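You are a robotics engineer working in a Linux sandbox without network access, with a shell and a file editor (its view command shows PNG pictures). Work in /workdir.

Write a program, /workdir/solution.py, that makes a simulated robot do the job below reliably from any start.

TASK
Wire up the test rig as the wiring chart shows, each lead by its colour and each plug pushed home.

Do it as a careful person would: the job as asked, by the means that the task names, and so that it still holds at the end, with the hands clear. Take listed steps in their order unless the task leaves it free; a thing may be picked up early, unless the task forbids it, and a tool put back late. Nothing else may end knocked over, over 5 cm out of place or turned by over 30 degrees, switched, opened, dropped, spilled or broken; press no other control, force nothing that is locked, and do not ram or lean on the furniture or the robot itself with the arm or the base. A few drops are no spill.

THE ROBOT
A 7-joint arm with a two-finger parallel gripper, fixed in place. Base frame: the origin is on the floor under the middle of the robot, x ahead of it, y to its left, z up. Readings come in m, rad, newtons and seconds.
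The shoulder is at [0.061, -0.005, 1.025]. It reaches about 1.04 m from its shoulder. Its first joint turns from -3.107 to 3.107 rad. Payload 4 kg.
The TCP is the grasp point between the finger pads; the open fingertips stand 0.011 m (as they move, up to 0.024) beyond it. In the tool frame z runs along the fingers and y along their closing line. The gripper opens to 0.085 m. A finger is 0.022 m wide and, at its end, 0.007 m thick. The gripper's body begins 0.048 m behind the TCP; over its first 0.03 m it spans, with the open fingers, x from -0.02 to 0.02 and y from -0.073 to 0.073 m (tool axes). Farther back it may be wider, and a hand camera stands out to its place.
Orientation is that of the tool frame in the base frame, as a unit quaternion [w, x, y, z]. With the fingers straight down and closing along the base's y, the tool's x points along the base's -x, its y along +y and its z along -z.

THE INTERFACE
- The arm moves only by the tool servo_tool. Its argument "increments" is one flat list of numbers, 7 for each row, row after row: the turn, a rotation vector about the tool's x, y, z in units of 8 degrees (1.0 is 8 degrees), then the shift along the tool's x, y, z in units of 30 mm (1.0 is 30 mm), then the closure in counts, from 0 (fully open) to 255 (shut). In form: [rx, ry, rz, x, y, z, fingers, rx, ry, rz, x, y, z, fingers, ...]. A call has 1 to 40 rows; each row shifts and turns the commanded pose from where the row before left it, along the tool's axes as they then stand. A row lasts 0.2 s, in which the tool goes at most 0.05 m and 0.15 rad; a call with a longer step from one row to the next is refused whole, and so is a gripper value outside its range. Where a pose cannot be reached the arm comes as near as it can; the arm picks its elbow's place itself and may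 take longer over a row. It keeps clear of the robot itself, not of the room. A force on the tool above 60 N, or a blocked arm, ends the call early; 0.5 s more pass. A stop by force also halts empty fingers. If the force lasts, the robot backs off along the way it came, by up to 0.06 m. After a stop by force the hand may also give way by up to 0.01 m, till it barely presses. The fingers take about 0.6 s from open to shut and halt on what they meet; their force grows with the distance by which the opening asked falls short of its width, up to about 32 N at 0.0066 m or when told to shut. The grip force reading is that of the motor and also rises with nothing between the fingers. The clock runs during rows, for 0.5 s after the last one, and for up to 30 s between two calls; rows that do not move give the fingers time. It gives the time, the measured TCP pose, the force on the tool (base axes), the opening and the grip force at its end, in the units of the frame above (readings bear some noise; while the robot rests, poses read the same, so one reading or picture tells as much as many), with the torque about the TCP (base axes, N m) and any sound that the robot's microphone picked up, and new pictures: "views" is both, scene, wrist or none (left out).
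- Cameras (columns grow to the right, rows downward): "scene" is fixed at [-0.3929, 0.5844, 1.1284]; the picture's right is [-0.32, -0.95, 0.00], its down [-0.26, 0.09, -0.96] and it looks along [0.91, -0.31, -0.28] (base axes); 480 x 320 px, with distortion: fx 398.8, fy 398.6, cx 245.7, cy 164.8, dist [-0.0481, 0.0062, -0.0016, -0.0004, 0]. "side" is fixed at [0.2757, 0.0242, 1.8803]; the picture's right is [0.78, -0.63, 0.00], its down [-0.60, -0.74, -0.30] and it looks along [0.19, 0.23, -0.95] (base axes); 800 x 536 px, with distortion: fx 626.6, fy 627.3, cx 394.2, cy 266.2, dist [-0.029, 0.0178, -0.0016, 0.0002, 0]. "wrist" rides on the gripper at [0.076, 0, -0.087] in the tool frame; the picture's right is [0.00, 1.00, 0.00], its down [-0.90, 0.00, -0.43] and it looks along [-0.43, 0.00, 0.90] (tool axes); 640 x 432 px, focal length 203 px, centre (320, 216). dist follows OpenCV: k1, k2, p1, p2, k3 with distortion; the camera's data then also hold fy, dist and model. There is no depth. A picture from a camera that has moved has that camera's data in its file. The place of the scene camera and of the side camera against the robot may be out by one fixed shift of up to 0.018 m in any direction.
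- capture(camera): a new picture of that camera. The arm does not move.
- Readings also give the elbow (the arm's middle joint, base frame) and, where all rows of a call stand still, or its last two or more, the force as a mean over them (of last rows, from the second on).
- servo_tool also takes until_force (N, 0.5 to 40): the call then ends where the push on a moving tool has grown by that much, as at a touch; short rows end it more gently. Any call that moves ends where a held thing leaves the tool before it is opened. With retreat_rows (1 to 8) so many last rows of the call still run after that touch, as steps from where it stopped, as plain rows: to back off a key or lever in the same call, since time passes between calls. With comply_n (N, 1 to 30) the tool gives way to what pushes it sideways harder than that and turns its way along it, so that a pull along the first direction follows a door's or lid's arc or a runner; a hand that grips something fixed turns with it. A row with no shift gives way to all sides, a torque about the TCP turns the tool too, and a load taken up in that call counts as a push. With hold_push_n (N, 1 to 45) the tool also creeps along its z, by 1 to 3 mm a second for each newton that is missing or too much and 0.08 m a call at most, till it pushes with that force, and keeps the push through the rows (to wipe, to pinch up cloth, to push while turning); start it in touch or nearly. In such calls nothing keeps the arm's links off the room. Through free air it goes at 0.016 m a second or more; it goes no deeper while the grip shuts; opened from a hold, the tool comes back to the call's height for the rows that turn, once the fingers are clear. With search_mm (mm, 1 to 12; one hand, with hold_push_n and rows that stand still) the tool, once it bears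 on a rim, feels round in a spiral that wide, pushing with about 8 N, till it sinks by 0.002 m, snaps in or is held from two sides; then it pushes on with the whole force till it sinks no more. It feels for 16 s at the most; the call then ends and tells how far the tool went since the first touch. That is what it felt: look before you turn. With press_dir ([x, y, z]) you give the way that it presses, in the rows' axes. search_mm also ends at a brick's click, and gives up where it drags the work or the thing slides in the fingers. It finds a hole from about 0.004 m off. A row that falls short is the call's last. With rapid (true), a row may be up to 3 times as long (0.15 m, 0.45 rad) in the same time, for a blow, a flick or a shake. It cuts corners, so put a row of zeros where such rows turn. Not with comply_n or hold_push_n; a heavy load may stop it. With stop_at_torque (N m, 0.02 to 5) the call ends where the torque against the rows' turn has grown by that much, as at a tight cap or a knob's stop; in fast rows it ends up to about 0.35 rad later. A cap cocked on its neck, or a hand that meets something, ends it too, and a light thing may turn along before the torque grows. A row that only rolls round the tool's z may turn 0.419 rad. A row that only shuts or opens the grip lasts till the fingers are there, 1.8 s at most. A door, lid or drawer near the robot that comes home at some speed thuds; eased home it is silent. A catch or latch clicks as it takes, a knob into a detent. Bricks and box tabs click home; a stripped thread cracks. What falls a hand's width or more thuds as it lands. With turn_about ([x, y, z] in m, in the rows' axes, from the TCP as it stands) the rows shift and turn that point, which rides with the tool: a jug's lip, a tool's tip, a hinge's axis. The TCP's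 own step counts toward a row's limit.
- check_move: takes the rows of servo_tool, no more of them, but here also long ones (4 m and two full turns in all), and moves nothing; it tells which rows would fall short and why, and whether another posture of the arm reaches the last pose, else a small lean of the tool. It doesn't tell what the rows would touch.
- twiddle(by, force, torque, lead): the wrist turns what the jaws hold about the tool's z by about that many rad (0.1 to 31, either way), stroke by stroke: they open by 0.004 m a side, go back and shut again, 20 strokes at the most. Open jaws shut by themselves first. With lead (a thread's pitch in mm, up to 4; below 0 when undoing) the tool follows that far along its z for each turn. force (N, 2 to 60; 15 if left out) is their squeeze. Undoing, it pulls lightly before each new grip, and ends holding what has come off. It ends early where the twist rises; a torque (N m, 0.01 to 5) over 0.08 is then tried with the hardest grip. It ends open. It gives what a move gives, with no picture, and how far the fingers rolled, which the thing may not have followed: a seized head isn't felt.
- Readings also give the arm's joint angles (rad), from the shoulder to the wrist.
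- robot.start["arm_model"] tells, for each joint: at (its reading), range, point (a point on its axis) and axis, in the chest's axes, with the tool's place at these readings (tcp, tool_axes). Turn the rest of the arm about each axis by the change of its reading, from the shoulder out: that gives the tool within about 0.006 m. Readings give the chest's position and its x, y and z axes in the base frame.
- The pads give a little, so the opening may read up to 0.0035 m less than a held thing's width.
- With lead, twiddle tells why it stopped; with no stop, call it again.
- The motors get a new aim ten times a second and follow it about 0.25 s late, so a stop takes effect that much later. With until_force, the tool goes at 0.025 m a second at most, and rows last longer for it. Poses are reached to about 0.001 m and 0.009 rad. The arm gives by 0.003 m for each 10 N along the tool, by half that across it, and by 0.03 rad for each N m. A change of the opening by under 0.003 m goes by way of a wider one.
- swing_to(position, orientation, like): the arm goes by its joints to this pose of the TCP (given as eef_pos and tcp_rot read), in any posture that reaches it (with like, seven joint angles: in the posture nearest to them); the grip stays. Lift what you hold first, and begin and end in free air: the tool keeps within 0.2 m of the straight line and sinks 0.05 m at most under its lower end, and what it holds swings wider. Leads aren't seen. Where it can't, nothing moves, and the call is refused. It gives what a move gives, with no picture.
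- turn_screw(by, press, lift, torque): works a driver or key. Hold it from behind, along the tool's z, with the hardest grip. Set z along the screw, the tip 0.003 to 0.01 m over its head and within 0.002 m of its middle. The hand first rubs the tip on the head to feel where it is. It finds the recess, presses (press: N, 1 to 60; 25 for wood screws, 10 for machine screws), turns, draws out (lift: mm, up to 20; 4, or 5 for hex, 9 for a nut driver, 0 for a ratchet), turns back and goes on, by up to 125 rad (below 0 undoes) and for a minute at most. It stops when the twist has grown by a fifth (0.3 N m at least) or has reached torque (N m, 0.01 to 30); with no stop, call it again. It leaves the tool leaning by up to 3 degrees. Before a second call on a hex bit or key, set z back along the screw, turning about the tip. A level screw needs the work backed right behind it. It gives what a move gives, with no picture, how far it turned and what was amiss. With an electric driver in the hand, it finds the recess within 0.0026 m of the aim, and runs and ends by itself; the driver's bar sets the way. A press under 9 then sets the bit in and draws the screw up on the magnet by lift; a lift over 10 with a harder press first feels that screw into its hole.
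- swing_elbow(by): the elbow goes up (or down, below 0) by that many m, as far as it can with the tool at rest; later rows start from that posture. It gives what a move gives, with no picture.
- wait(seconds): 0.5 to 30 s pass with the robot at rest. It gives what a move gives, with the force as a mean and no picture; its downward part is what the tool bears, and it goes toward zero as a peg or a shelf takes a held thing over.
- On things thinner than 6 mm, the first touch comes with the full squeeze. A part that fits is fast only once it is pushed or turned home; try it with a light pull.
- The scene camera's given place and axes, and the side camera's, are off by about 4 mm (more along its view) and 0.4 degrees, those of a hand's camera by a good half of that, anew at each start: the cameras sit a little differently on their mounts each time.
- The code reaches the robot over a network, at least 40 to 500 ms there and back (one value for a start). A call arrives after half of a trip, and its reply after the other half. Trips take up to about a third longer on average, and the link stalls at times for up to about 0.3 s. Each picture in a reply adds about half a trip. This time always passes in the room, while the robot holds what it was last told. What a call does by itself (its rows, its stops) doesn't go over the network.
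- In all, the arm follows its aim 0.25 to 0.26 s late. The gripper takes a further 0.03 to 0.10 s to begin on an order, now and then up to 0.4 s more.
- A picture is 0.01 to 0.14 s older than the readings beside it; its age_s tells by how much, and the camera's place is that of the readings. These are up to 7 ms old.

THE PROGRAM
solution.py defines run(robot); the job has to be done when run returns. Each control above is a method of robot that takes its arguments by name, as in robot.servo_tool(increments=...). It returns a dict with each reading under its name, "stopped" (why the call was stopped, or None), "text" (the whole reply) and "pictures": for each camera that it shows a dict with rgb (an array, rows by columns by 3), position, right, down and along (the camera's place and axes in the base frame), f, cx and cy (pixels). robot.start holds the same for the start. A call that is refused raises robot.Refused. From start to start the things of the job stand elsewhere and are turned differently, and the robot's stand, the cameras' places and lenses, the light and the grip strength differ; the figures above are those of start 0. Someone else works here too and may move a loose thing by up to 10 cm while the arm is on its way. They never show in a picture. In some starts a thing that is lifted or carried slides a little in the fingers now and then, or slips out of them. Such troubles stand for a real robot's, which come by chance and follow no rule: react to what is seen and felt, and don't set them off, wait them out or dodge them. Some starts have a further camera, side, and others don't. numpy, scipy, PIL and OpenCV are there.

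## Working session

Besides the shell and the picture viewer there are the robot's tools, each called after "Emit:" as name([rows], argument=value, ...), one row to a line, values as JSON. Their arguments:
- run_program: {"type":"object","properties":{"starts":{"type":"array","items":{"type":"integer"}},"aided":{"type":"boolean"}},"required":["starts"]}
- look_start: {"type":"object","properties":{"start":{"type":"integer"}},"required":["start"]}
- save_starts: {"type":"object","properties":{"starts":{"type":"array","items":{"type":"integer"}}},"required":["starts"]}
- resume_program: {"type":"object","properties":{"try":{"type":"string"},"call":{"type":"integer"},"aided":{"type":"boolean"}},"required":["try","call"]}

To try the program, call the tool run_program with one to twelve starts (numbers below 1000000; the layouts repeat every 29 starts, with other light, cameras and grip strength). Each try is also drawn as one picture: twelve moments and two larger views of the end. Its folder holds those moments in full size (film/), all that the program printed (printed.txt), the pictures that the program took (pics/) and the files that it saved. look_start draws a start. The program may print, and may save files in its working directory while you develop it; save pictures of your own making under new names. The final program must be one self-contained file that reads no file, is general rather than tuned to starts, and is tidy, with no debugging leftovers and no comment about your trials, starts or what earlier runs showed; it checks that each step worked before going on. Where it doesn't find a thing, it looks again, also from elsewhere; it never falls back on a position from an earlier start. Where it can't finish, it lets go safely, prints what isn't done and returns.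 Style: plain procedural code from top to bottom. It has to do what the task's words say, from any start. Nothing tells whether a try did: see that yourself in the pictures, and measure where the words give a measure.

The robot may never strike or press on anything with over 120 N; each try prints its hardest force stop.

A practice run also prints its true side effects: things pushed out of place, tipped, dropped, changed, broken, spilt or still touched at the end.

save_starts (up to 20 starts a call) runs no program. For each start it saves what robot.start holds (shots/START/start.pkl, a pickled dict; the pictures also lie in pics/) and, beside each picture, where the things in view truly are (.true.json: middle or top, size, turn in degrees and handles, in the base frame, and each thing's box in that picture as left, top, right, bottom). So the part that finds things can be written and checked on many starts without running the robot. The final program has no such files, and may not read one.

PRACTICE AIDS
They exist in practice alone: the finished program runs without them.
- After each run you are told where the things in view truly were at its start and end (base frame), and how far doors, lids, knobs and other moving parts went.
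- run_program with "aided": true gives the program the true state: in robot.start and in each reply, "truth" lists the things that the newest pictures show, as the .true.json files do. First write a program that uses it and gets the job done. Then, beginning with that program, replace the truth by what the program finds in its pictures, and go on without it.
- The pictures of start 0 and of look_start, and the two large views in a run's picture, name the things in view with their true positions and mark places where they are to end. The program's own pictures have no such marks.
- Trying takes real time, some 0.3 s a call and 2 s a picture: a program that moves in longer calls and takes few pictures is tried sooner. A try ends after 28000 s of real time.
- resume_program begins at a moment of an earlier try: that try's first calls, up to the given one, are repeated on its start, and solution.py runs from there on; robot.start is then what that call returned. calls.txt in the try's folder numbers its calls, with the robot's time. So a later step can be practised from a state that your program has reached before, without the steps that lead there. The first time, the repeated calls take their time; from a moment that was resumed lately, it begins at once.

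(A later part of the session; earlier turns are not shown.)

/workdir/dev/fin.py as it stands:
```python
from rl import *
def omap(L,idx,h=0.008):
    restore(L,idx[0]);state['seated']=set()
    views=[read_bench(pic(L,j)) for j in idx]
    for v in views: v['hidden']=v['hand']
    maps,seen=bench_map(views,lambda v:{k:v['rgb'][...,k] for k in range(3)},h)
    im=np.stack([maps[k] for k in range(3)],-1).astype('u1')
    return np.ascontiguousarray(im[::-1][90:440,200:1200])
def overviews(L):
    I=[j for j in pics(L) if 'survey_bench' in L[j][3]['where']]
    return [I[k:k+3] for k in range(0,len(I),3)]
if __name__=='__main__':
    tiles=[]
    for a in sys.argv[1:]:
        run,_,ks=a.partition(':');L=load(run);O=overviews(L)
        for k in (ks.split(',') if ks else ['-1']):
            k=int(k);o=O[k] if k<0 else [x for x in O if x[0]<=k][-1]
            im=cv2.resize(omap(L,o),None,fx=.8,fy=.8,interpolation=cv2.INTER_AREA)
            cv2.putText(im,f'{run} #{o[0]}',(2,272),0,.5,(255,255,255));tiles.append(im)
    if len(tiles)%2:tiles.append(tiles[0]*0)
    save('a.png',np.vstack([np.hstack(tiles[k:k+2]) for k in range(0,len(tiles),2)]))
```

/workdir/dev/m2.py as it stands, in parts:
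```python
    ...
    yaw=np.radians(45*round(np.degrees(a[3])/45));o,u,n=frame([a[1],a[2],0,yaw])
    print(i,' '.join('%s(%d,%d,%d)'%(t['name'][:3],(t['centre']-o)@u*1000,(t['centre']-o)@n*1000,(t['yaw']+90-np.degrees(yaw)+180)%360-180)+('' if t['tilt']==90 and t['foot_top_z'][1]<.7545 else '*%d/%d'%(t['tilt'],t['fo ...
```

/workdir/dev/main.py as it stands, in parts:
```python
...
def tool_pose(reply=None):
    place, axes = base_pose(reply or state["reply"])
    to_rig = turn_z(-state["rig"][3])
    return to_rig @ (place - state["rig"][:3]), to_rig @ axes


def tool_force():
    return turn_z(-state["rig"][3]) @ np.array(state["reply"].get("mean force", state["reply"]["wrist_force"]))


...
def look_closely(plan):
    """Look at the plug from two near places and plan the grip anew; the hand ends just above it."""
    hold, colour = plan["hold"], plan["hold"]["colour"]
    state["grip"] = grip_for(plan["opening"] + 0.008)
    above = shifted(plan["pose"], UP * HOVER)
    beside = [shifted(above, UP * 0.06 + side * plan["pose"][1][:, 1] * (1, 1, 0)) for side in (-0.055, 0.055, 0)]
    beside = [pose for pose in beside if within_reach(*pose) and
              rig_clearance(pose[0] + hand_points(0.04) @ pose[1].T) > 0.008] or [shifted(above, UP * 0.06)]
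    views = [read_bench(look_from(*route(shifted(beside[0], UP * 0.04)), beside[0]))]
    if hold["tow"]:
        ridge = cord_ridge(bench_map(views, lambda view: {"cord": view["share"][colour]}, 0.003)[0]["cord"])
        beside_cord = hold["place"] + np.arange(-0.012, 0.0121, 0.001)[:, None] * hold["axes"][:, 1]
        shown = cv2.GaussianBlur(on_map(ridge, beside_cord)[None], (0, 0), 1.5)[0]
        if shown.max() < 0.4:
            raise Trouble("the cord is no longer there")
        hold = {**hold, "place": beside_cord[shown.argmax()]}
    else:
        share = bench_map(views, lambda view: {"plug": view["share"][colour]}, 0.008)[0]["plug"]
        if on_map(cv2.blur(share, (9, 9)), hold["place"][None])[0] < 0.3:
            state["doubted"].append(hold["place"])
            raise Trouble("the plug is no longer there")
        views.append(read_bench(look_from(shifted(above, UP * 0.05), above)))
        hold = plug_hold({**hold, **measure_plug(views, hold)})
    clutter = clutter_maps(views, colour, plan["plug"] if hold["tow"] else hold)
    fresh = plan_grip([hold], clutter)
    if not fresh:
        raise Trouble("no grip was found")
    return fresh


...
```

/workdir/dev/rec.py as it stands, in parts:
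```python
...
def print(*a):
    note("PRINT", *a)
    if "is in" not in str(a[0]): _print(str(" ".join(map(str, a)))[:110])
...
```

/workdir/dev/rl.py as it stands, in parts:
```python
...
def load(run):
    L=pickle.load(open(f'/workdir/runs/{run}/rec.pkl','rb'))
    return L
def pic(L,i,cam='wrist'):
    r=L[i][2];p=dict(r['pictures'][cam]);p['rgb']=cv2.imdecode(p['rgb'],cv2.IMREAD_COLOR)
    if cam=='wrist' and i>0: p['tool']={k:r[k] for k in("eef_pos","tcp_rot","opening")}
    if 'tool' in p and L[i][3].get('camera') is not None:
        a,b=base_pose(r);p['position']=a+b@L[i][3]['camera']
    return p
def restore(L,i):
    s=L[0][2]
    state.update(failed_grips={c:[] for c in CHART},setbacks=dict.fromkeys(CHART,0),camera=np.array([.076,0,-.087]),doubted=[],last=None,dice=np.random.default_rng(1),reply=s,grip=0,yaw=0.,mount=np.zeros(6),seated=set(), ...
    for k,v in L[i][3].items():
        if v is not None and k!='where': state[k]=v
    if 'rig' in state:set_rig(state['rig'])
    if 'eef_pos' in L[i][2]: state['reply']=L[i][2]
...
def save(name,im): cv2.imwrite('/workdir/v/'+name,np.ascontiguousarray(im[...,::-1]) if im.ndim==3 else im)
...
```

View /workdir/v/a.png

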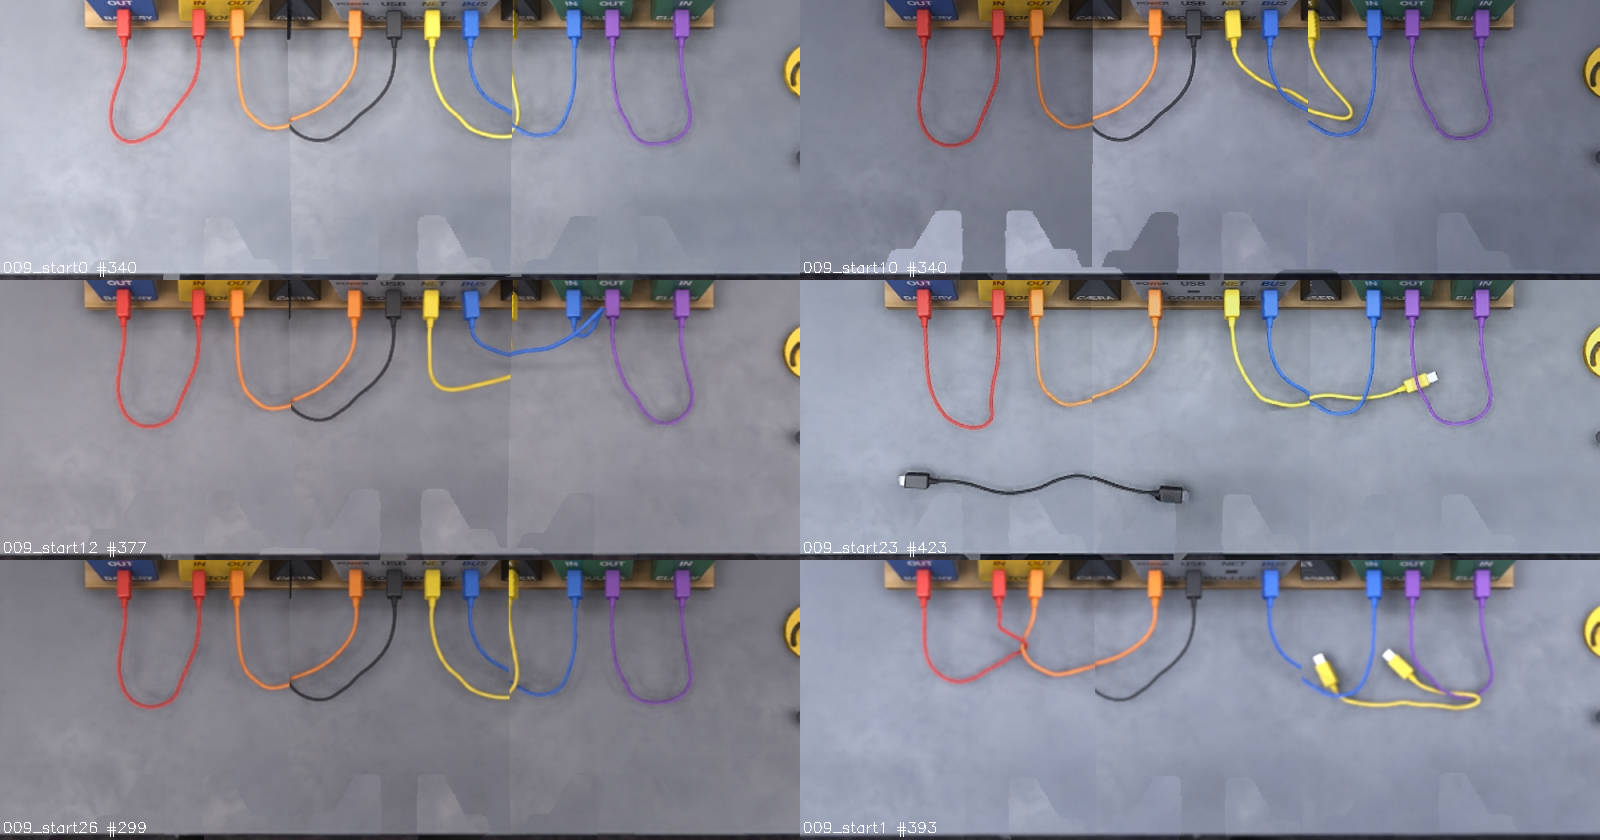

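```bash
cd /workdir; grep -E " (plan|lay|PRINT) " runs/009_start23/notes.txt | cut -c1-140 | tail -22; grep -h -E " push " runs/009_*/notes.txt | sed 's/stopped in row 5: //; s/; the commanded pose is now the measured one//; s/it sank and bears again, or is held from two sides/sank/' | awk '{print $4,$(NF-8),$(NF-7),$(NF-6),$(NF-5),$(NF-4),$(NF-3)}' | awk '{k=$1; if($0~/snap/)k=k" snap"; c[k]++} END{for(k in c)print k,c[k]}'; grep -h -E " (firm|pulled|home) " runs/009_start26/notes.txt | head -9; cd dev; python3 - <<'E'
from rl import *
L=load('009_start1')
for i,l in enumerate(L):
    s=l[2].get('stopped')
    if s and 'changed by' not in s and 'sank' not in s: print(i,l[3]['where'],s[:200],l[2]['wrist_force'])
tiles=[]
for run in ('009_start1','009_start10','009_start12'):
    L=load(run)
    for line in open(f'../runs/{run}/notes.txt'):
        if 'no longer' in line:
            i=int(line.split()[0][1:]);im=pic(L,i)['rgb'][60:332,160:480].copy();cv2.putText(im,f'{run} {i} {line.split()[3]}',(2,12),0,.45,(255,255,255));tiles.append(im)
save('a.png',np.vstack([np.hstack(tiles[:5]),np.hstack(tiles[5:10])]))
E
```

```text
#247 t=615 plan yellow 6 [ 0.011 -0.234  0.011] yaw 122 tow 0.0 tilt 18 back 0.0 gap 7.0 lift 1.5 cost 2.3671 DIRECT
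#251 t=623 lay down on edge
#262 t=660 plan yellow 6 [ 0.01  -0.224  0.007] yaw 108 tow 0.0 tilt 24 back 0.0 gap 7.0 lift 5.5 cost 3.5193 DIRECT
#266 t=668 lay down on edge
#278 t=708 plan yellow 6 [-0.006 -0.217  0.007] yaw 111 tow 0.0 tilt 24 back 0.0 gap 7.0 lift 5.5 cost 4.0543 DIRECT
#283 t=716 lay down on edge
#294 t=754 plan yellow 6 [-0.008 -0.214  0.007] yaw 106 tow 0.0 tilt 24 back 0.0 gap 7.0 lift 5.5 cost 4.6071 DIRECT
#300 t=764 lay down on edge
#312 t=804 plan yellow 6 [-0.011 -0.217  0.007] yaw 110 tow 0.0 tilt 24 back 0.0 gap 7.0 lift 5.5 cost 5.2954 DIRECT
#316 t=811 lay down on edge
#327 t=848 plan yellow 6 [-0.008 -0.219  0.007] yaw 108 tow 0.0 tilt 24 back 0.0 gap 7.0 lift 5.5 cost 4.9421 DIRECT
#331 t=856 lay down on edge
#343 t=895 plan yellow 6 [-0.01  -0.218  0.007] yaw 105 tow 0.0 tilt 24 back 0.0 gap 7.0 lift 5.5 cost 5.4588 DIRECT
#347 t=902 lay down on edge
#358 t=940 plan yellow 6 [-0.011 -0.22   0.007] yaw 106 tow 0.0 tilt 24 back 0.0 gap 7.0 lift 5.5 cost 5.6591 DIRECT
#362 t=947 lay down on edge
#374 t=987 plan yellow 6 [-0.013 -0.216  0.007] yaw 99 tow 0.0 tilt 24 swivel 10 back 4.0 gap 7.0 lift 5.5 cost 8.9021 DIRECT
#378 t=995 lay down on edge
#389 t=1034 plan yellow 6 [ 0.005 -0.183  0.007] yaw 93 tow 0.0 tilt 24 back 0.0 gap 7.0 lift 5.5 cost 2.484 DIRECT
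#408 t=1073 PRINT the yellow plug is in CONTROLLER NET
#413 t=1090 PRINT yellow lead: the cord is no longer there
#426 t=1118 PRINT seated [0, 1, 2, 4, 6, 7, 9, 10, 11]
sank snap 69
#32 t=96 firm 0.1573 None [-0.6 -1.3 -0.2]
#34 t=100 pulled 0.2325 [0.  1.  0.1]
#35 t=102 home 0.1754 [ 0.7 -1.   0.2]
#55 t=166 firm 0.2817 None [-0.5 -1.   0.4]
#57 t=170 pulled 0.3307 [0.9 0.6 0. ]
#58 t=171 home 0.2815 [ 0.1 -0.1 -1.3]
#78 t=226 firm -0.0685 None [-2.8 -2.8  0.5]
#80 t=230 pulled -0.0101 [-0.1  0.   1.1]
#81 t=232 home 0.0315 [-0.4 -0.7 -0.2]
211 ['work_on', 'take_hold', 'set_grip', 'servo'] stopped in row 1: the force on the tool passed its limit at 60 N (the readings are from after the stop); the commanded pose is now the measured one [1.1, -0.9, 5.9]
```

View /workdir/v/a.png

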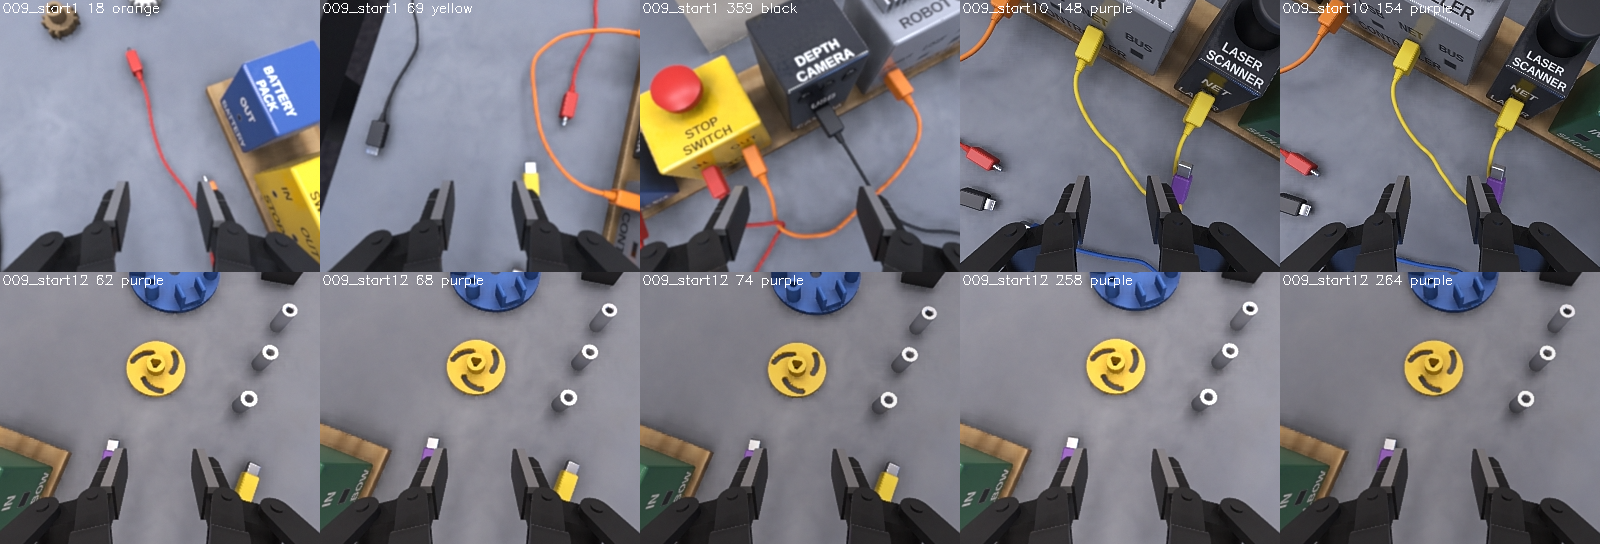

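```bash
cd /workdir/dev; python3 - <<'E'
from rl import *
L=load('009_start23')
tiles=[]
for i in (247,262,278,294,312,374,389):
    im=cv2.resize(pic(L,i)['rgb'][150:290,270:370],None,fx=2,fy=2,interpolation=cv2.INTER_CUBIC);cv2.putText(im,f'{i}',(2,12),0,.45,(255,255,255));tiles.append(im)
    print(i,[(t['foot_top_z'],t['yaw'],t['tilt']) for t in L[i][2]['truth'] if t['name']=='yellow plug'])
for i in range(262,276):
    restore(L,i);p,a=tool_pose();print(i,L[i][3]['where'][1:],p,'y axis',a[:,1],L[i][2]['opening'],L[i][2]['wrist_force'],(L[i][2]['stopped'] or '')[:30])
L1=load('009_start1')
im=cv2.resize(pic(L1,207)['rgb'][150:290,270:370],None,fx=2,fy=2,interpolation=cv2.INTER_CUBIC);tiles.append(im)
for i in range(207,213):
    restore(L1,i);p,a=tool_pose();print(i,L1[i][3]['where'][1:],p,L1[i][2]['opening'],L1[i][2]['wrist_force'],(L1[i][2]['stopped'] or '')[:30])
import fin
O=fin.overviews(L)
row2=[cv2.resize(fin.omap(L,[x for x in O if x[0]<=k][-1]),None,fx=.8,fy=.8) for k in (215,247)]
save('a.png',np.vstack([np.hstack(tiles),np.hstack(row2)]))
E
grep -E " (plan|lay|PRINT|measure yellow) " ../runs/009_start23/notes.txt | cut -c1-140 | sed -n 10,22p
```

```text
247 [([0.739, 0.761], -14.0, 97), ([0.74, 0.756], 93.0, 90)]
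262 [([0.74, 0.756], 58.0, 90), ([0.74, 0.756], 128.0, 90)]
278 [([0.74, 0.756], -4.0, 90), ([0.74, 0.756], 116.0, 90)]
294 [([0.74, 0.756], 5.0, 90), ([0.74, 0.756], 128.0, 90)]
312 [([0.74, 0.756], 0.0, 90), ([0.74, 0.756], 139.0, 90)]
374 [([0.74, 0.756], 29.0, 90), ([0.74, 0.756], 159.0, 90)]
389 [([0.74, 0.754], -132.0, 90), ([0.74, 0.754], 72.0, 90)]
262 ['look_closely', 'look_from', 'move', 'servo'] [ 0.017 -0.22   0.058] y axis [-0.345  0.939  0.003] 0.038 [0.4, 0.8, 0.3] 
263 ['take_hold', 'move', 'servo'] [ 0.019 -0.221  0.062] y axis [-0.3    0.954 -0.002] 0.0297 [0.5, -0.2, 0.2] 
264 ['take_hold', 'move', 'servo'] [ 0.018 -0.221  0.035] y axis [-0.302  0.953 -0.002] 0.0297 [0.7, -0.5, -0.5] 
265 ['take_hold', 'move', 'servo'] [ 0.018 -0.221  0.032] y axis [-0.31   0.951  0.007] 0.0297 [0.0, -0.3, 0.9] 
266 ['take_hold', 'set_grip', 'servo'] [ 0.018 -0.221  0.032] y axis [-0.31   0.951  0.007] 0.0139 [-1.4, -0.6, -0.2] 
267 ['lay_down', 'lift_clear', 'carry', 'move', 'servo'] [ 0.018 -0.221  0.093] y axis [-0.309  0.951  0.001] 0.0139 [-0.2, 0.2, 0.2] 
268 ['lay_down', 'carry', 'move', 'servo'] [ 0.022 -0.187  0.042] y axis [ 0.289  0.497 -0.818] 0.0139 [0.4, 0.0, -0.4] 
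269 ['lay_down', 'move', 'servo'] [ 0.024 -0.187  0.034] y axis [ 0.289  0.496 -0.819] 0.0139 [-1.2, -0.1, -0.5] 
270 ['lay_down', 'set_grip', 'servo'] [ 0.024 -0.187  0.034] y axis [ 0.292  0.496 -0.818] 0.0302 [-0.1, -0.3, -0.2] 
271 ['lay_down', 'move', 'servo'] [ 0.046 -0.173  0.05 ] y axis [ 0.292  0.496 -0.818] 0.0302 [-0.5, -0.5, 0.0] 
272 ['lay_down', 'move', 'servo'] [ 0.047 -0.172  0.132] y axis [ 0.3    0.502 -0.811] 0.0302 [0.3, 0.6, -0.1] 
273 ['look_from', 'move', 'servo'] [ 0.27  -0.181  0.214] y axis [ 1.     0.    -0.004] 0.0302 [0.0, -0.8, 0.1] 
274 ['look_from', 'move', 'servo'] [ 0.    -0.183  0.213] y axis [1.    0.001 0.001] 0.0302 [-0.2, -0.3, 0.2] 
275 ['look_from', 'move', 'servo'] [-0.27  -0.182  0.214] y axis [ 1.     0.    -0.002] 0.0302 [1.0, 0.4, -0.1] 
207 ['look_closely', 'look_from', 'move', 'servo'] [ 0.168 -0.094  0.064] 0.038 [0.5, 0.7, 0.0] 
208 ['take_hold', 'move', 'servo'] [ 0.168 -0.098  0.061] 0.03 [-0.3, 0.2, -0.4] 
209 ['take_hold', 'move', 'servo'] [ 0.166 -0.097  0.035] 0.03 [1.2, 0.1, 2.9] 
210 ['take_hold', 'move', 'servo'] [ 0.168 -0.099  0.032] 0.03 [1.4, 1.4, 2.7] 
211 ['take_hold', 'set_grip', 'servo'] [ 0.172 -0.098  0.037] 0.003 [1.1, -0.9, 5.9] stopped in row 1: the force on
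212 ['move', 'servo'] [ 0.171 -0.099  0.037] 0.003 [-0.2, 1.1, 0.0] stopped in row 2: the force on
#128 t=298 PRINT the purple plug is in ELBOW IN
#133 t=313 plan purple 10 [ 0.108 -0.134  0.007] yaw 83 tow 0.0 tilt 24 back 0.0 gap 7.0 lift 1.5 cost 0.0 DIRECT
#151 t=352 PRINT the purple plug is in SHOULDER OUT
#157 t=368 plan blue 9 [ 0.235 -0.216  0.007] yaw -94 tow 0.0 tilt 24 back 0.0 gap 7.0 lift 1.5 cost 0.2086 DIRECT
#173 t=405 PRINT the blue plug is in SHOULDER IN
#179 t=423 plan blue 7 [-0.018 -0.163  0.007] yaw 96 tow 0.0 tilt 24 swivel 10 back 4.0 gap 7.0 lift 5.5 cost 10.6576 DIRECT
#195 t=459 PRINT the blue plug is in CONTROLLER BUS
#200 t=475 measure yellow [-0.012 -0.187  0.007] 0.0182 free [-0.278 -0.239 -1.428 -2.471  2.22   0.066] 0.0137 raised False
#200 t=475 plan yellow 6 [-0.012 -0.187  0.007] yaw 112 tow 0.0 tilt 24 back 0.0 gap 7.0 lift 5.5 cost 3.1915 DIRECT
#204 t=482 lay down on edge
#215 t=520 measure yellow [-0.002 -0.212  0.007] 0.0136 free [-0.317 -0.186 -0.872 -2.161  3.969 -0.081] 0.0118 raised False
#215 t=520 plan yellow 6 [-0.002 -0.212  0.007] yaw 119 tow 0.0 tilt 24 back 0.0 gap 7.0 lift 5.5 cost 3.3435 DIRECT
#219 t=527 lay down on edge
```

View /workdir/v/a.png

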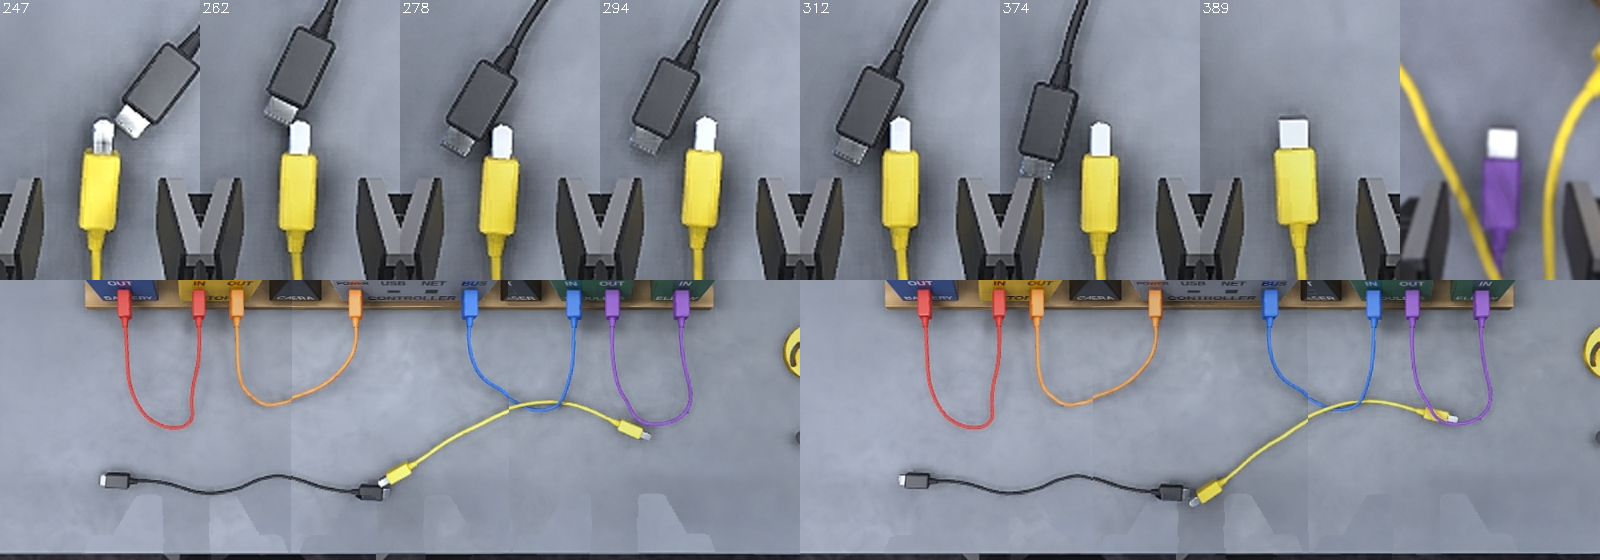

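```bash
cd /workdir && wc -l dev/main.py && sed -n 1,330p dev/main.py
```

```text
1198 dev/main.py
"""Wire up the test rig as its chart shows.

The hand camera finds the rig and its twelve sockets, and from the same pictures the error of
its own mount. Each plug is then found, gripped by its sides, checked in the hand, pushed home
and tried with a light pull. Places are in the rig's frame, in metres: x along the row of
devices, y into the sockets, z up from the bench. A yaw of 0 points at the rig, +90 degrees left.
"""
import functools
import itertools

import cv2
import numpy as np
from scipy.optimize import least_squares
from scipy.spatial.transform import Rotation

DEG = np.pi / 180
RIGHT, AHEAD, UP = np.eye(3)

# The sockets from left to right: name and distance from the middle of the row.
SOCKETS = [("BATTERY OUT", -0.3362), ("STOP IN", -0.2542), ("STOP OUT", -0.2122),
           ("CAMERA USB", -0.1312), ("CONTROLLER POWER", -0.0492), ("CONTROLLER USB", -0.0072),
           ("CONTROLLER NET", 0.0348), ("CONTROLLER BUS", 0.0768), ("LASER NET", 0.1508),
           ("SHOULDER IN", 0.2238), ("SHOULDER OUT", 0.2658), ("ELBOW IN", 0.3418)]
# The wiring chart: each lead's left and right socket.
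CHART = {"red": (0, 1), "orange": (2, 4), "black": (3, 5),
         "yellow": (6, 8), "blue": (7, 9), "purple": (10, 11)}
LEAD_AT = {socket: colour for colour, pair in CHART.items() for socket in pair}
SOCKET_HEIGHT = 0.042
BENCH_HEIGHT = 0.74  # a first guess; the sockets give the true one

# Width and height of a plug's body, length, width and height of its metal tip.
BARREL = (0.014, 0.014, 0.010, 0.0055, 0.0055)
USB = (0.018, 0.012, 0.009, 0.012, 0.0045)
NET = (0.016, 0.014, 0.013, 0.0117, 0.008)
PLUG = {"red": BARREL, "orange": BARREL, "black": USB, "yellow": NET, "blue": NET, "purple": NET}
HALF_BODY = 0.015
CORD_LENGTH, CORD_WIDTH, CORD_STEP = 0.27, 0.0044, 0.006
# Hue range in degrees and full saturation of the leads and devices, against the bench's grey.
PAINT = {"red": (-25, 15, 0.62), "orange": (16, 43, 0.64), "yellow": (44, 80, 0.64),
         "green": (110, 180, 0.45), "blue": (195, 245, 0.55), "purple": (255, 310, 0.42)}
# The devices: left and right end, height of the case, colour.
DEVICES = [(-0.371, -0.301, 0.086, "blue"), (-0.275, -0.191, 0.080, "yellow"),
           (-0.165, -0.097, 0.104, None), (-0.070, 0.098, 0.095, None), (0.124, 0.178, 0.080, None),
           (0.203, 0.287, 0.085, "green"), (0.313, 0.371, 0.085, "green")]
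BOARD = ((-0.395, -0.012, 0.0), (0.395, 0.095, 0.014))

# The patch of bench on which leads are looked for, and the grain of maps of it.
MAP_LOW, MAP_HIGH, MAP_STEP = np.array([-0.70, -0.42]), np.array([0.70, 0.12]), 0.001
CARRY_HEIGHT, HOVER = 0.068, 0.03
PUSH, PULL, SNAG = 20, 2.5, 7  # newtons
SHUT = 255

state = {}


class Trouble(Exception):
    """A step did not work; the caller lets go and tries anew."""


# ---------------------------------------------------------------- geometry

def wrap(angle):
    return (angle + np.pi) % (2 * np.pi) - np.pi


def turn_z(angle):
    c, s = np.cos(angle), np.sin(angle)
    return np.array([[c, -s, 0], [s, c, 0], [0, 0, 1]])


def yaw_of(direction):
    return np.arctan2(-direction[0], direction[1])


def plug_axes(yaw, pitch=0.0, roll=0.0):
    """Columns: along the plug toward its tip, to its left, to its top."""
    return Rotation.from_euler("ZYX", [yaw + np.pi / 2, -pitch, roll]).as_matrix()


def lean(tilt):
    """Tool axes in a plug's axes: the camera on the tip's side, the hand leaning back by tilt."""
    c, s = np.cos(tilt), np.sin(tilt)
    return np.array([[c, 0, s], [0, -1, 0], [s, 0, -c]])


def corners(low, high):
    return np.array(list(itertools.product(*zip(low, high))))


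def socket_place(socket):
    return np.array([state["socket_x"][socket], 0.0, SOCKET_HEIGHT])


def seated_plug(socket):
    return {"place": socket_place(socket) - AHEAD * HALF_BODY, "axes": plug_axes(0.0)}


def finger_reach(opening):
    """The angle of the finger links, and how far the fingertips stand beyond the TCP."""
    angles = np.linspace(0.82, 0, 30)
    halves = 0.0425 + 0.037 * (np.cos(angles) - 1) - 0.044 * np.sin(angles)
    angle = np.interp(opening / 2, halves, angles)
    return angle, 0.0103 + 0.037 * np.sin(angle) + 0.044 * (np.cos(angle) - 1)


def hand_parts(opening):
    """The hand as blocks of eight corners in the tool frame; the first two are the fingertips."""
    angle, tip = finger_reach(opening)
    half = opening / 2
    knee_y = 0.0306 + 0.0315 * np.cos(angle) + 0.0038 * np.sin(angle)
    knee_z = -0.0835 + 0.0315 * np.sin(angle) - 0.0038 * np.cos(angle)
    # Half width, then the span in y and the z of the near and of the far end.
    links = [(0.011, (half, half + 0.0075, tip), (half, half + 0.013, tip - 0.038)),
             (0.0135, (half, half + 0.030, tip - 0.040), (half, half + 0.032, tip - 0.056)),
             (0.0135, (half + 0.018, half + 0.033, tip - 0.048), (knee_y - 0.014, knee_y + 0.007, knee_z)),
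             (0.0195, (half, half + 0.015, tip - 0.039), (0.005, 0.024, -0.080))]
    parts = [np.array([(x, side * y, end[2]) for x in (-width, width) for end in ends for y in end[:2]])
             for width, *ends in links for side in (-1, 1)]
    return parts + [corners((-0.020, -0.036, -0.095), (0.020, 0.036, -0.050)),
                    corners((-0.036, -0.036, -0.300), (0.036, 0.036, -0.090)),
                    corners((-0.057, -0.020, -0.115), (-0.030, 0.020, -0.075)),
                    corners((0.062, -0.022, -0.115), (0.100, 0.022, -0.078)),
                    corners((0.030, -0.047, -0.165), (0.090, 0.047, -0.135))]


@functools.cache
def hand_points(opening):
    """Points all over the hand, in the tool frame."""
    shares = np.array([[1, 0], [0.67, 0.33], [0.33, 0.67], [0, 1]])
    weights = np.einsum("ai,bj,ck->abcijk", shares, shares, shares).reshape(-1, 8)
    return np.vstack([weights @ part for part in hand_parts(opening)])


def rig_blocks():
    """The board, the devices with what stands on them and the seated plugs, as low and high corners."""
    blocks = [BOARD, ((-0.372, 0.025, 0.0), (0.372, 0.09, 0.118))]
    blocks += [((left, 0.0, 0.0), (right, 0.08, height)) for left, right, height, _ in DEVICES]
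    for socket in state["seated"]:
        x = state["socket_x"][socket]
        blocks.append(((x - 0.009, -0.045, SOCKET_HEIGHT - 0.008), (x + 0.009, 0.0, SOCKET_HEIGHT + 0.008)))
    return np.array(blocks)


def rig_clearance(points):
    blocks = rig_blocks()
    points = points[(points[:, 1] > -0.075) & (points[:, 2] < 0.15)][:, None]
    return np.maximum(blocks[:, 0] - points, points - blocks[:, 1]).max(-1).min(initial=0.03)


def within_reach(place, axes, yaw):
    """Whether the arm, elbow up, takes this pose with room to spare in its joints."""
    wrist = place - 0.3095 * axes[:, 2] - state["shoulder"]
    span = np.linalg.norm(wrist)
    if not 0.26 < span < 0.715 or np.hypot(*wrist[:2]) < 0.12:
        return False
    along = (span ** 2 + 0.42 ** 2 - 0.314 ** 2) / (2 * span)
    raised = UP - wrist * wrist[2] / span ** 2
    elbow = wrist * along / span + raised / np.linalg.norm(raised) * np.sqrt(0.42 ** 2 - along ** 2)
    bend = np.arccos(np.clip((wrist - elbow) @ axes[:, 2] / 0.314, -1, 1))
    return bend < 1.9 and abs(yaw - yaw_of(wrist)) < 160 * DEG


# ---------------------------------------------------------------- cameras

def set_rig(pose):
    """Take a new pose of the rig in the base frame: x, y, height of the bench, yaw."""
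    state["rig"] = np.array(pose, float)
    state["shoulder"] = turn_z(-pose[3]) @ (state["base_shoulder"] - pose[:3])


def view_of(picture, rig=None, mount=None):
    """A picture with its camera's place and axes (right, down, along) in the rig's frame."""
    rig = state["rig"] if rig is None else rig
    axes = np.stack([picture["right"], picture["down"], picture["along"]], 1)
    place = np.asarray(picture["position"], float)
    if "tool" in picture:
        mount = state["mount"] if mount is None else mount
        place = place + axes @ mount[:3]
        axes = axes @ Rotation.from_rotvec(mount[3:]).as_matrix()
    to_rig = turn_z(-rig[3])
    return {**picture, "place": to_rig @ (place - rig[:3]), "axes": to_rig @ axes}


def project(view, points):
    """Pixels of points; those behind the camera land outside the picture."""
    local = (np.asarray(points) - view["place"]) @ view["axes"]
    depth = np.maximum(local[..., 2], 1e-3)
    x, y = local[..., 0] / depth, local[..., 1] / depth
    if view.get("dist") is not None:
        square = np.minimum(x * x + y * y, 1.5)
        gain = 1 + view["dist"][0] * square + view["dist"][1] * square ** 2
        x, y = x * gain, y * gain
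    return np.stack([view["cx"] + view["f"] * x, view["cy"] + view.get("fy", view["f"]) * y], -1)


def sample(image, pixels, how=cv2.INTER_LINEAR):
    """The image's values at a two-dimensional array of pixels; zero outside it."""
    pixels = np.clip(pixels, -9, 9999).astype(np.float32)
    return cv2.remap(image, pixels[..., 0], pixels[..., 1], how)


def plane(origin, across, down, size, step):
    columns, rows = np.meshgrid(np.arange(size[0]) * step, np.arange(size[1]) * step)
    return origin + columns[..., None] * across + rows[..., None] * down


def disc(radius):
    return cv2.getStructuringElement(cv2.MORPH_ELLIPSE, (2 * radius + 1,) * 2)


def silhouette(view, solids, grow=0):
    """The mask of the pixels that these convex solids cover."""
    mask = np.zeros(view["rgb"].shape[:2], np.uint8)
    for solid in solids:
        pixels = np.clip(project(view, solid), -20000, 20000).astype(np.float32)
        cv2.fillConvexPoly(mask, np.round(cv2.convexHull(pixels) * 4).astype(np.int32), 1, shift=2)
    return cv2.dilate(mask, disc(grow)) > 0


def hand_mask(view, grow=4):
    place, axes = tool_pose(view["tool"])
    return silhouette(view, [place + part @ axes.T for part in hand_parts(view["tool"]["opening"])[:9]], grow)


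def rig_mask(view):
    """The pixels that show the rig or what stands behind it."""
    solids = [corners(*block) for block in rig_blocks()[:2 + len(DEVICES)]]
    solids += [solid for socket in state["seated"] for solid in plug_solids(LEAD_AT[socket], seated_plug(socket))[:1]]
    return silhouette(view, solids + [corners((-0.7, 0.13, 0.0), (0.7, 0.3, 0.01))], 1)


def paint_share(colours, name):
    """For each pixel, the share from 0 to 1 that has this paint; grey is (1, 1, 1)."""
    low, high, full = PAINT[name]
    red, green, blue = np.moveaxis(colours, -1, 0)
    hue = np.arctan2(np.sqrt(3) * (green - blue), 2 * red - green - blue) / DEG
    off = np.abs((hue - (low + high) / 2 + 180) % 360 - 180) - (high - low) / 2
    top = colours.max(-1)
    saturation = (top - colours.min(-1)) / (top + 0.05)
    return (np.clip(0.5 - off / 3, 0, 1) * np.clip((saturation / full - 0.15) / 0.7, 0, 1)).astype(np.float32)


def read_bench(picture):
    """A view with the share of each lead's colour in its pixels, and the mask of what it hides."""
    view = view_of(picture)
    rgb = view["rgb"].astype(np.float32)
    view["hand"] = hand_mask(view)
    view["hidden"] = view["hand"] | rig_mask(view)
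    bench = silhouette(view, [corners((-0.5, -0.27, 0.0), (0.5, -0.03, 0.0))]) & ~view["hidden"]
    if bench.sum() > 3000:
        state["grey"] = np.median(rgb[bench], 0)
    colours = rgb / state["grey"]
    view["share"] = {name: paint_share(colours, name) for name in CHART if name in PAINT}
    painted = np.max(list(view["share"].values()), 0)
    value = colours.mean(-1)
    filled = np.where(view["hidden"] | (painted > 0.3) | (value < 0.55), 1.0, value)
    small = np.clip(filled[::3, ::3] * 100, 0, 255).astype(np.uint8)
    light = cv2.resize(cv2.medianBlur(small, 27), value.shape[::-1]).astype(np.float32) / 100
    view["value"] = value / light
    view["share"]["black"] = np.clip((0.84 - view["value"]) / 0.16, 0, 1) * np.clip(1 - 2 * painted, 0, 1)
    return view


# ---------------------------------------------------------------- moving the arm

def base_pose(reply):
    w, x, y, z = reply["tcp_rot"]
    return np.array(reply["eef_pos"]), Rotation.from_quat([x, y, z, w]).as_matrix()


def tool_pose(reply=None):
    place, axes = base_pose(reply or state["reply"])
    to_rig = turn_z(-state["rig"][3])
    return to_rig @ (place - state["rig"][:3]), to_rig @ axes


def tool_force():
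    return turn_z(-state["rig"][3]) @ np.array(state["reply"].get("mean force", state["reply"]["wrist_force"]))


def grip_for(opening):
    return float(np.clip(round(SHUT * (1 - opening / 0.085)), 0, SHUT))


def present_pose():
    """A pose is the tool's place, its axes and the yaw of its camera's side, which is not wrapped."""
    place, axes = tool_pose()
    return place, axes, state["yaw"] + wrap(yaw_of(np.cross(UP, axes[:, 1])) - state["yaw"])


def poses_along(goals, stride, twist):
    """Poses in short steps from the present one through the goals."""
    poses = [present_pose()]
    for goal, goal_axes, goal_yaw in goals:
        place, axes, yaw = poses[-1]
        swing = goal_yaw - yaw
        rest = Rotation.from_matrix(axes.T @ turn_z(-swing) @ goal_axes).as_rotvec()
        count = int(np.ceil(max(np.linalg.norm(goal - place) / stride,
                                (abs(swing) + np.linalg.norm(rest)) / twist, 1e-6)))
        poses += [(place + (goal - place) * share,
                   turn_z(swing * share) @ axes @ Rotation.from_rotvec(rest * share).as_matrix(),
                   yaw + swing * share) for share in np.arange(1, count + 1) / count]
    return poses


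def route(goal):
    """Goals that lead to this one, straight if the arm's reach allows, else turning first, last or higher up."""
    start = present_pose()
    ways = [[goal], [(goal[0], *start[1:]), goal], [(start[0], *goal[1:]), goal]]
    ways += [[shifted(pose, UP * rise) for pose in [start] + way] + [goal] for rise in (0.05, 0.11) for way in ways]
    return min(ways, key=lambda way: sum(not within_reach(*pose) for pose in poses_along(way, 0.03, 0.2)))


def servo(rows, **options):
    increments = [float(number) for row in rows for number in (*row, state["grip"])]
    state["reply"] = state["robot"].servo_tool(increments=increments, **options)
    return state["reply"]


def still(count):
    return [[0.0] * 6] * count


def move(*goals, stride=0.04, twist=0.14, rest=0, views=None, until_force=None):
    """Go through the goals; raises Trouble where the arm is stopped unasked."""
    poses = poses_along(goals, stride, twist)
    rows = [[*Rotation.from_matrix(axes.T @ next_axes).as_rotvec() / (8 * DEG), *axes.T @ (next_place - place) / 0.03]
            for (place, axes, _), (next_place, next_axes, _) in zip(poses, poses[1:])] + still(rest)
    for first in range(0, len(rows), 40):
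        options = {"until_force": until_force, "views": views if first + 40 >= len(rows) else None}
```

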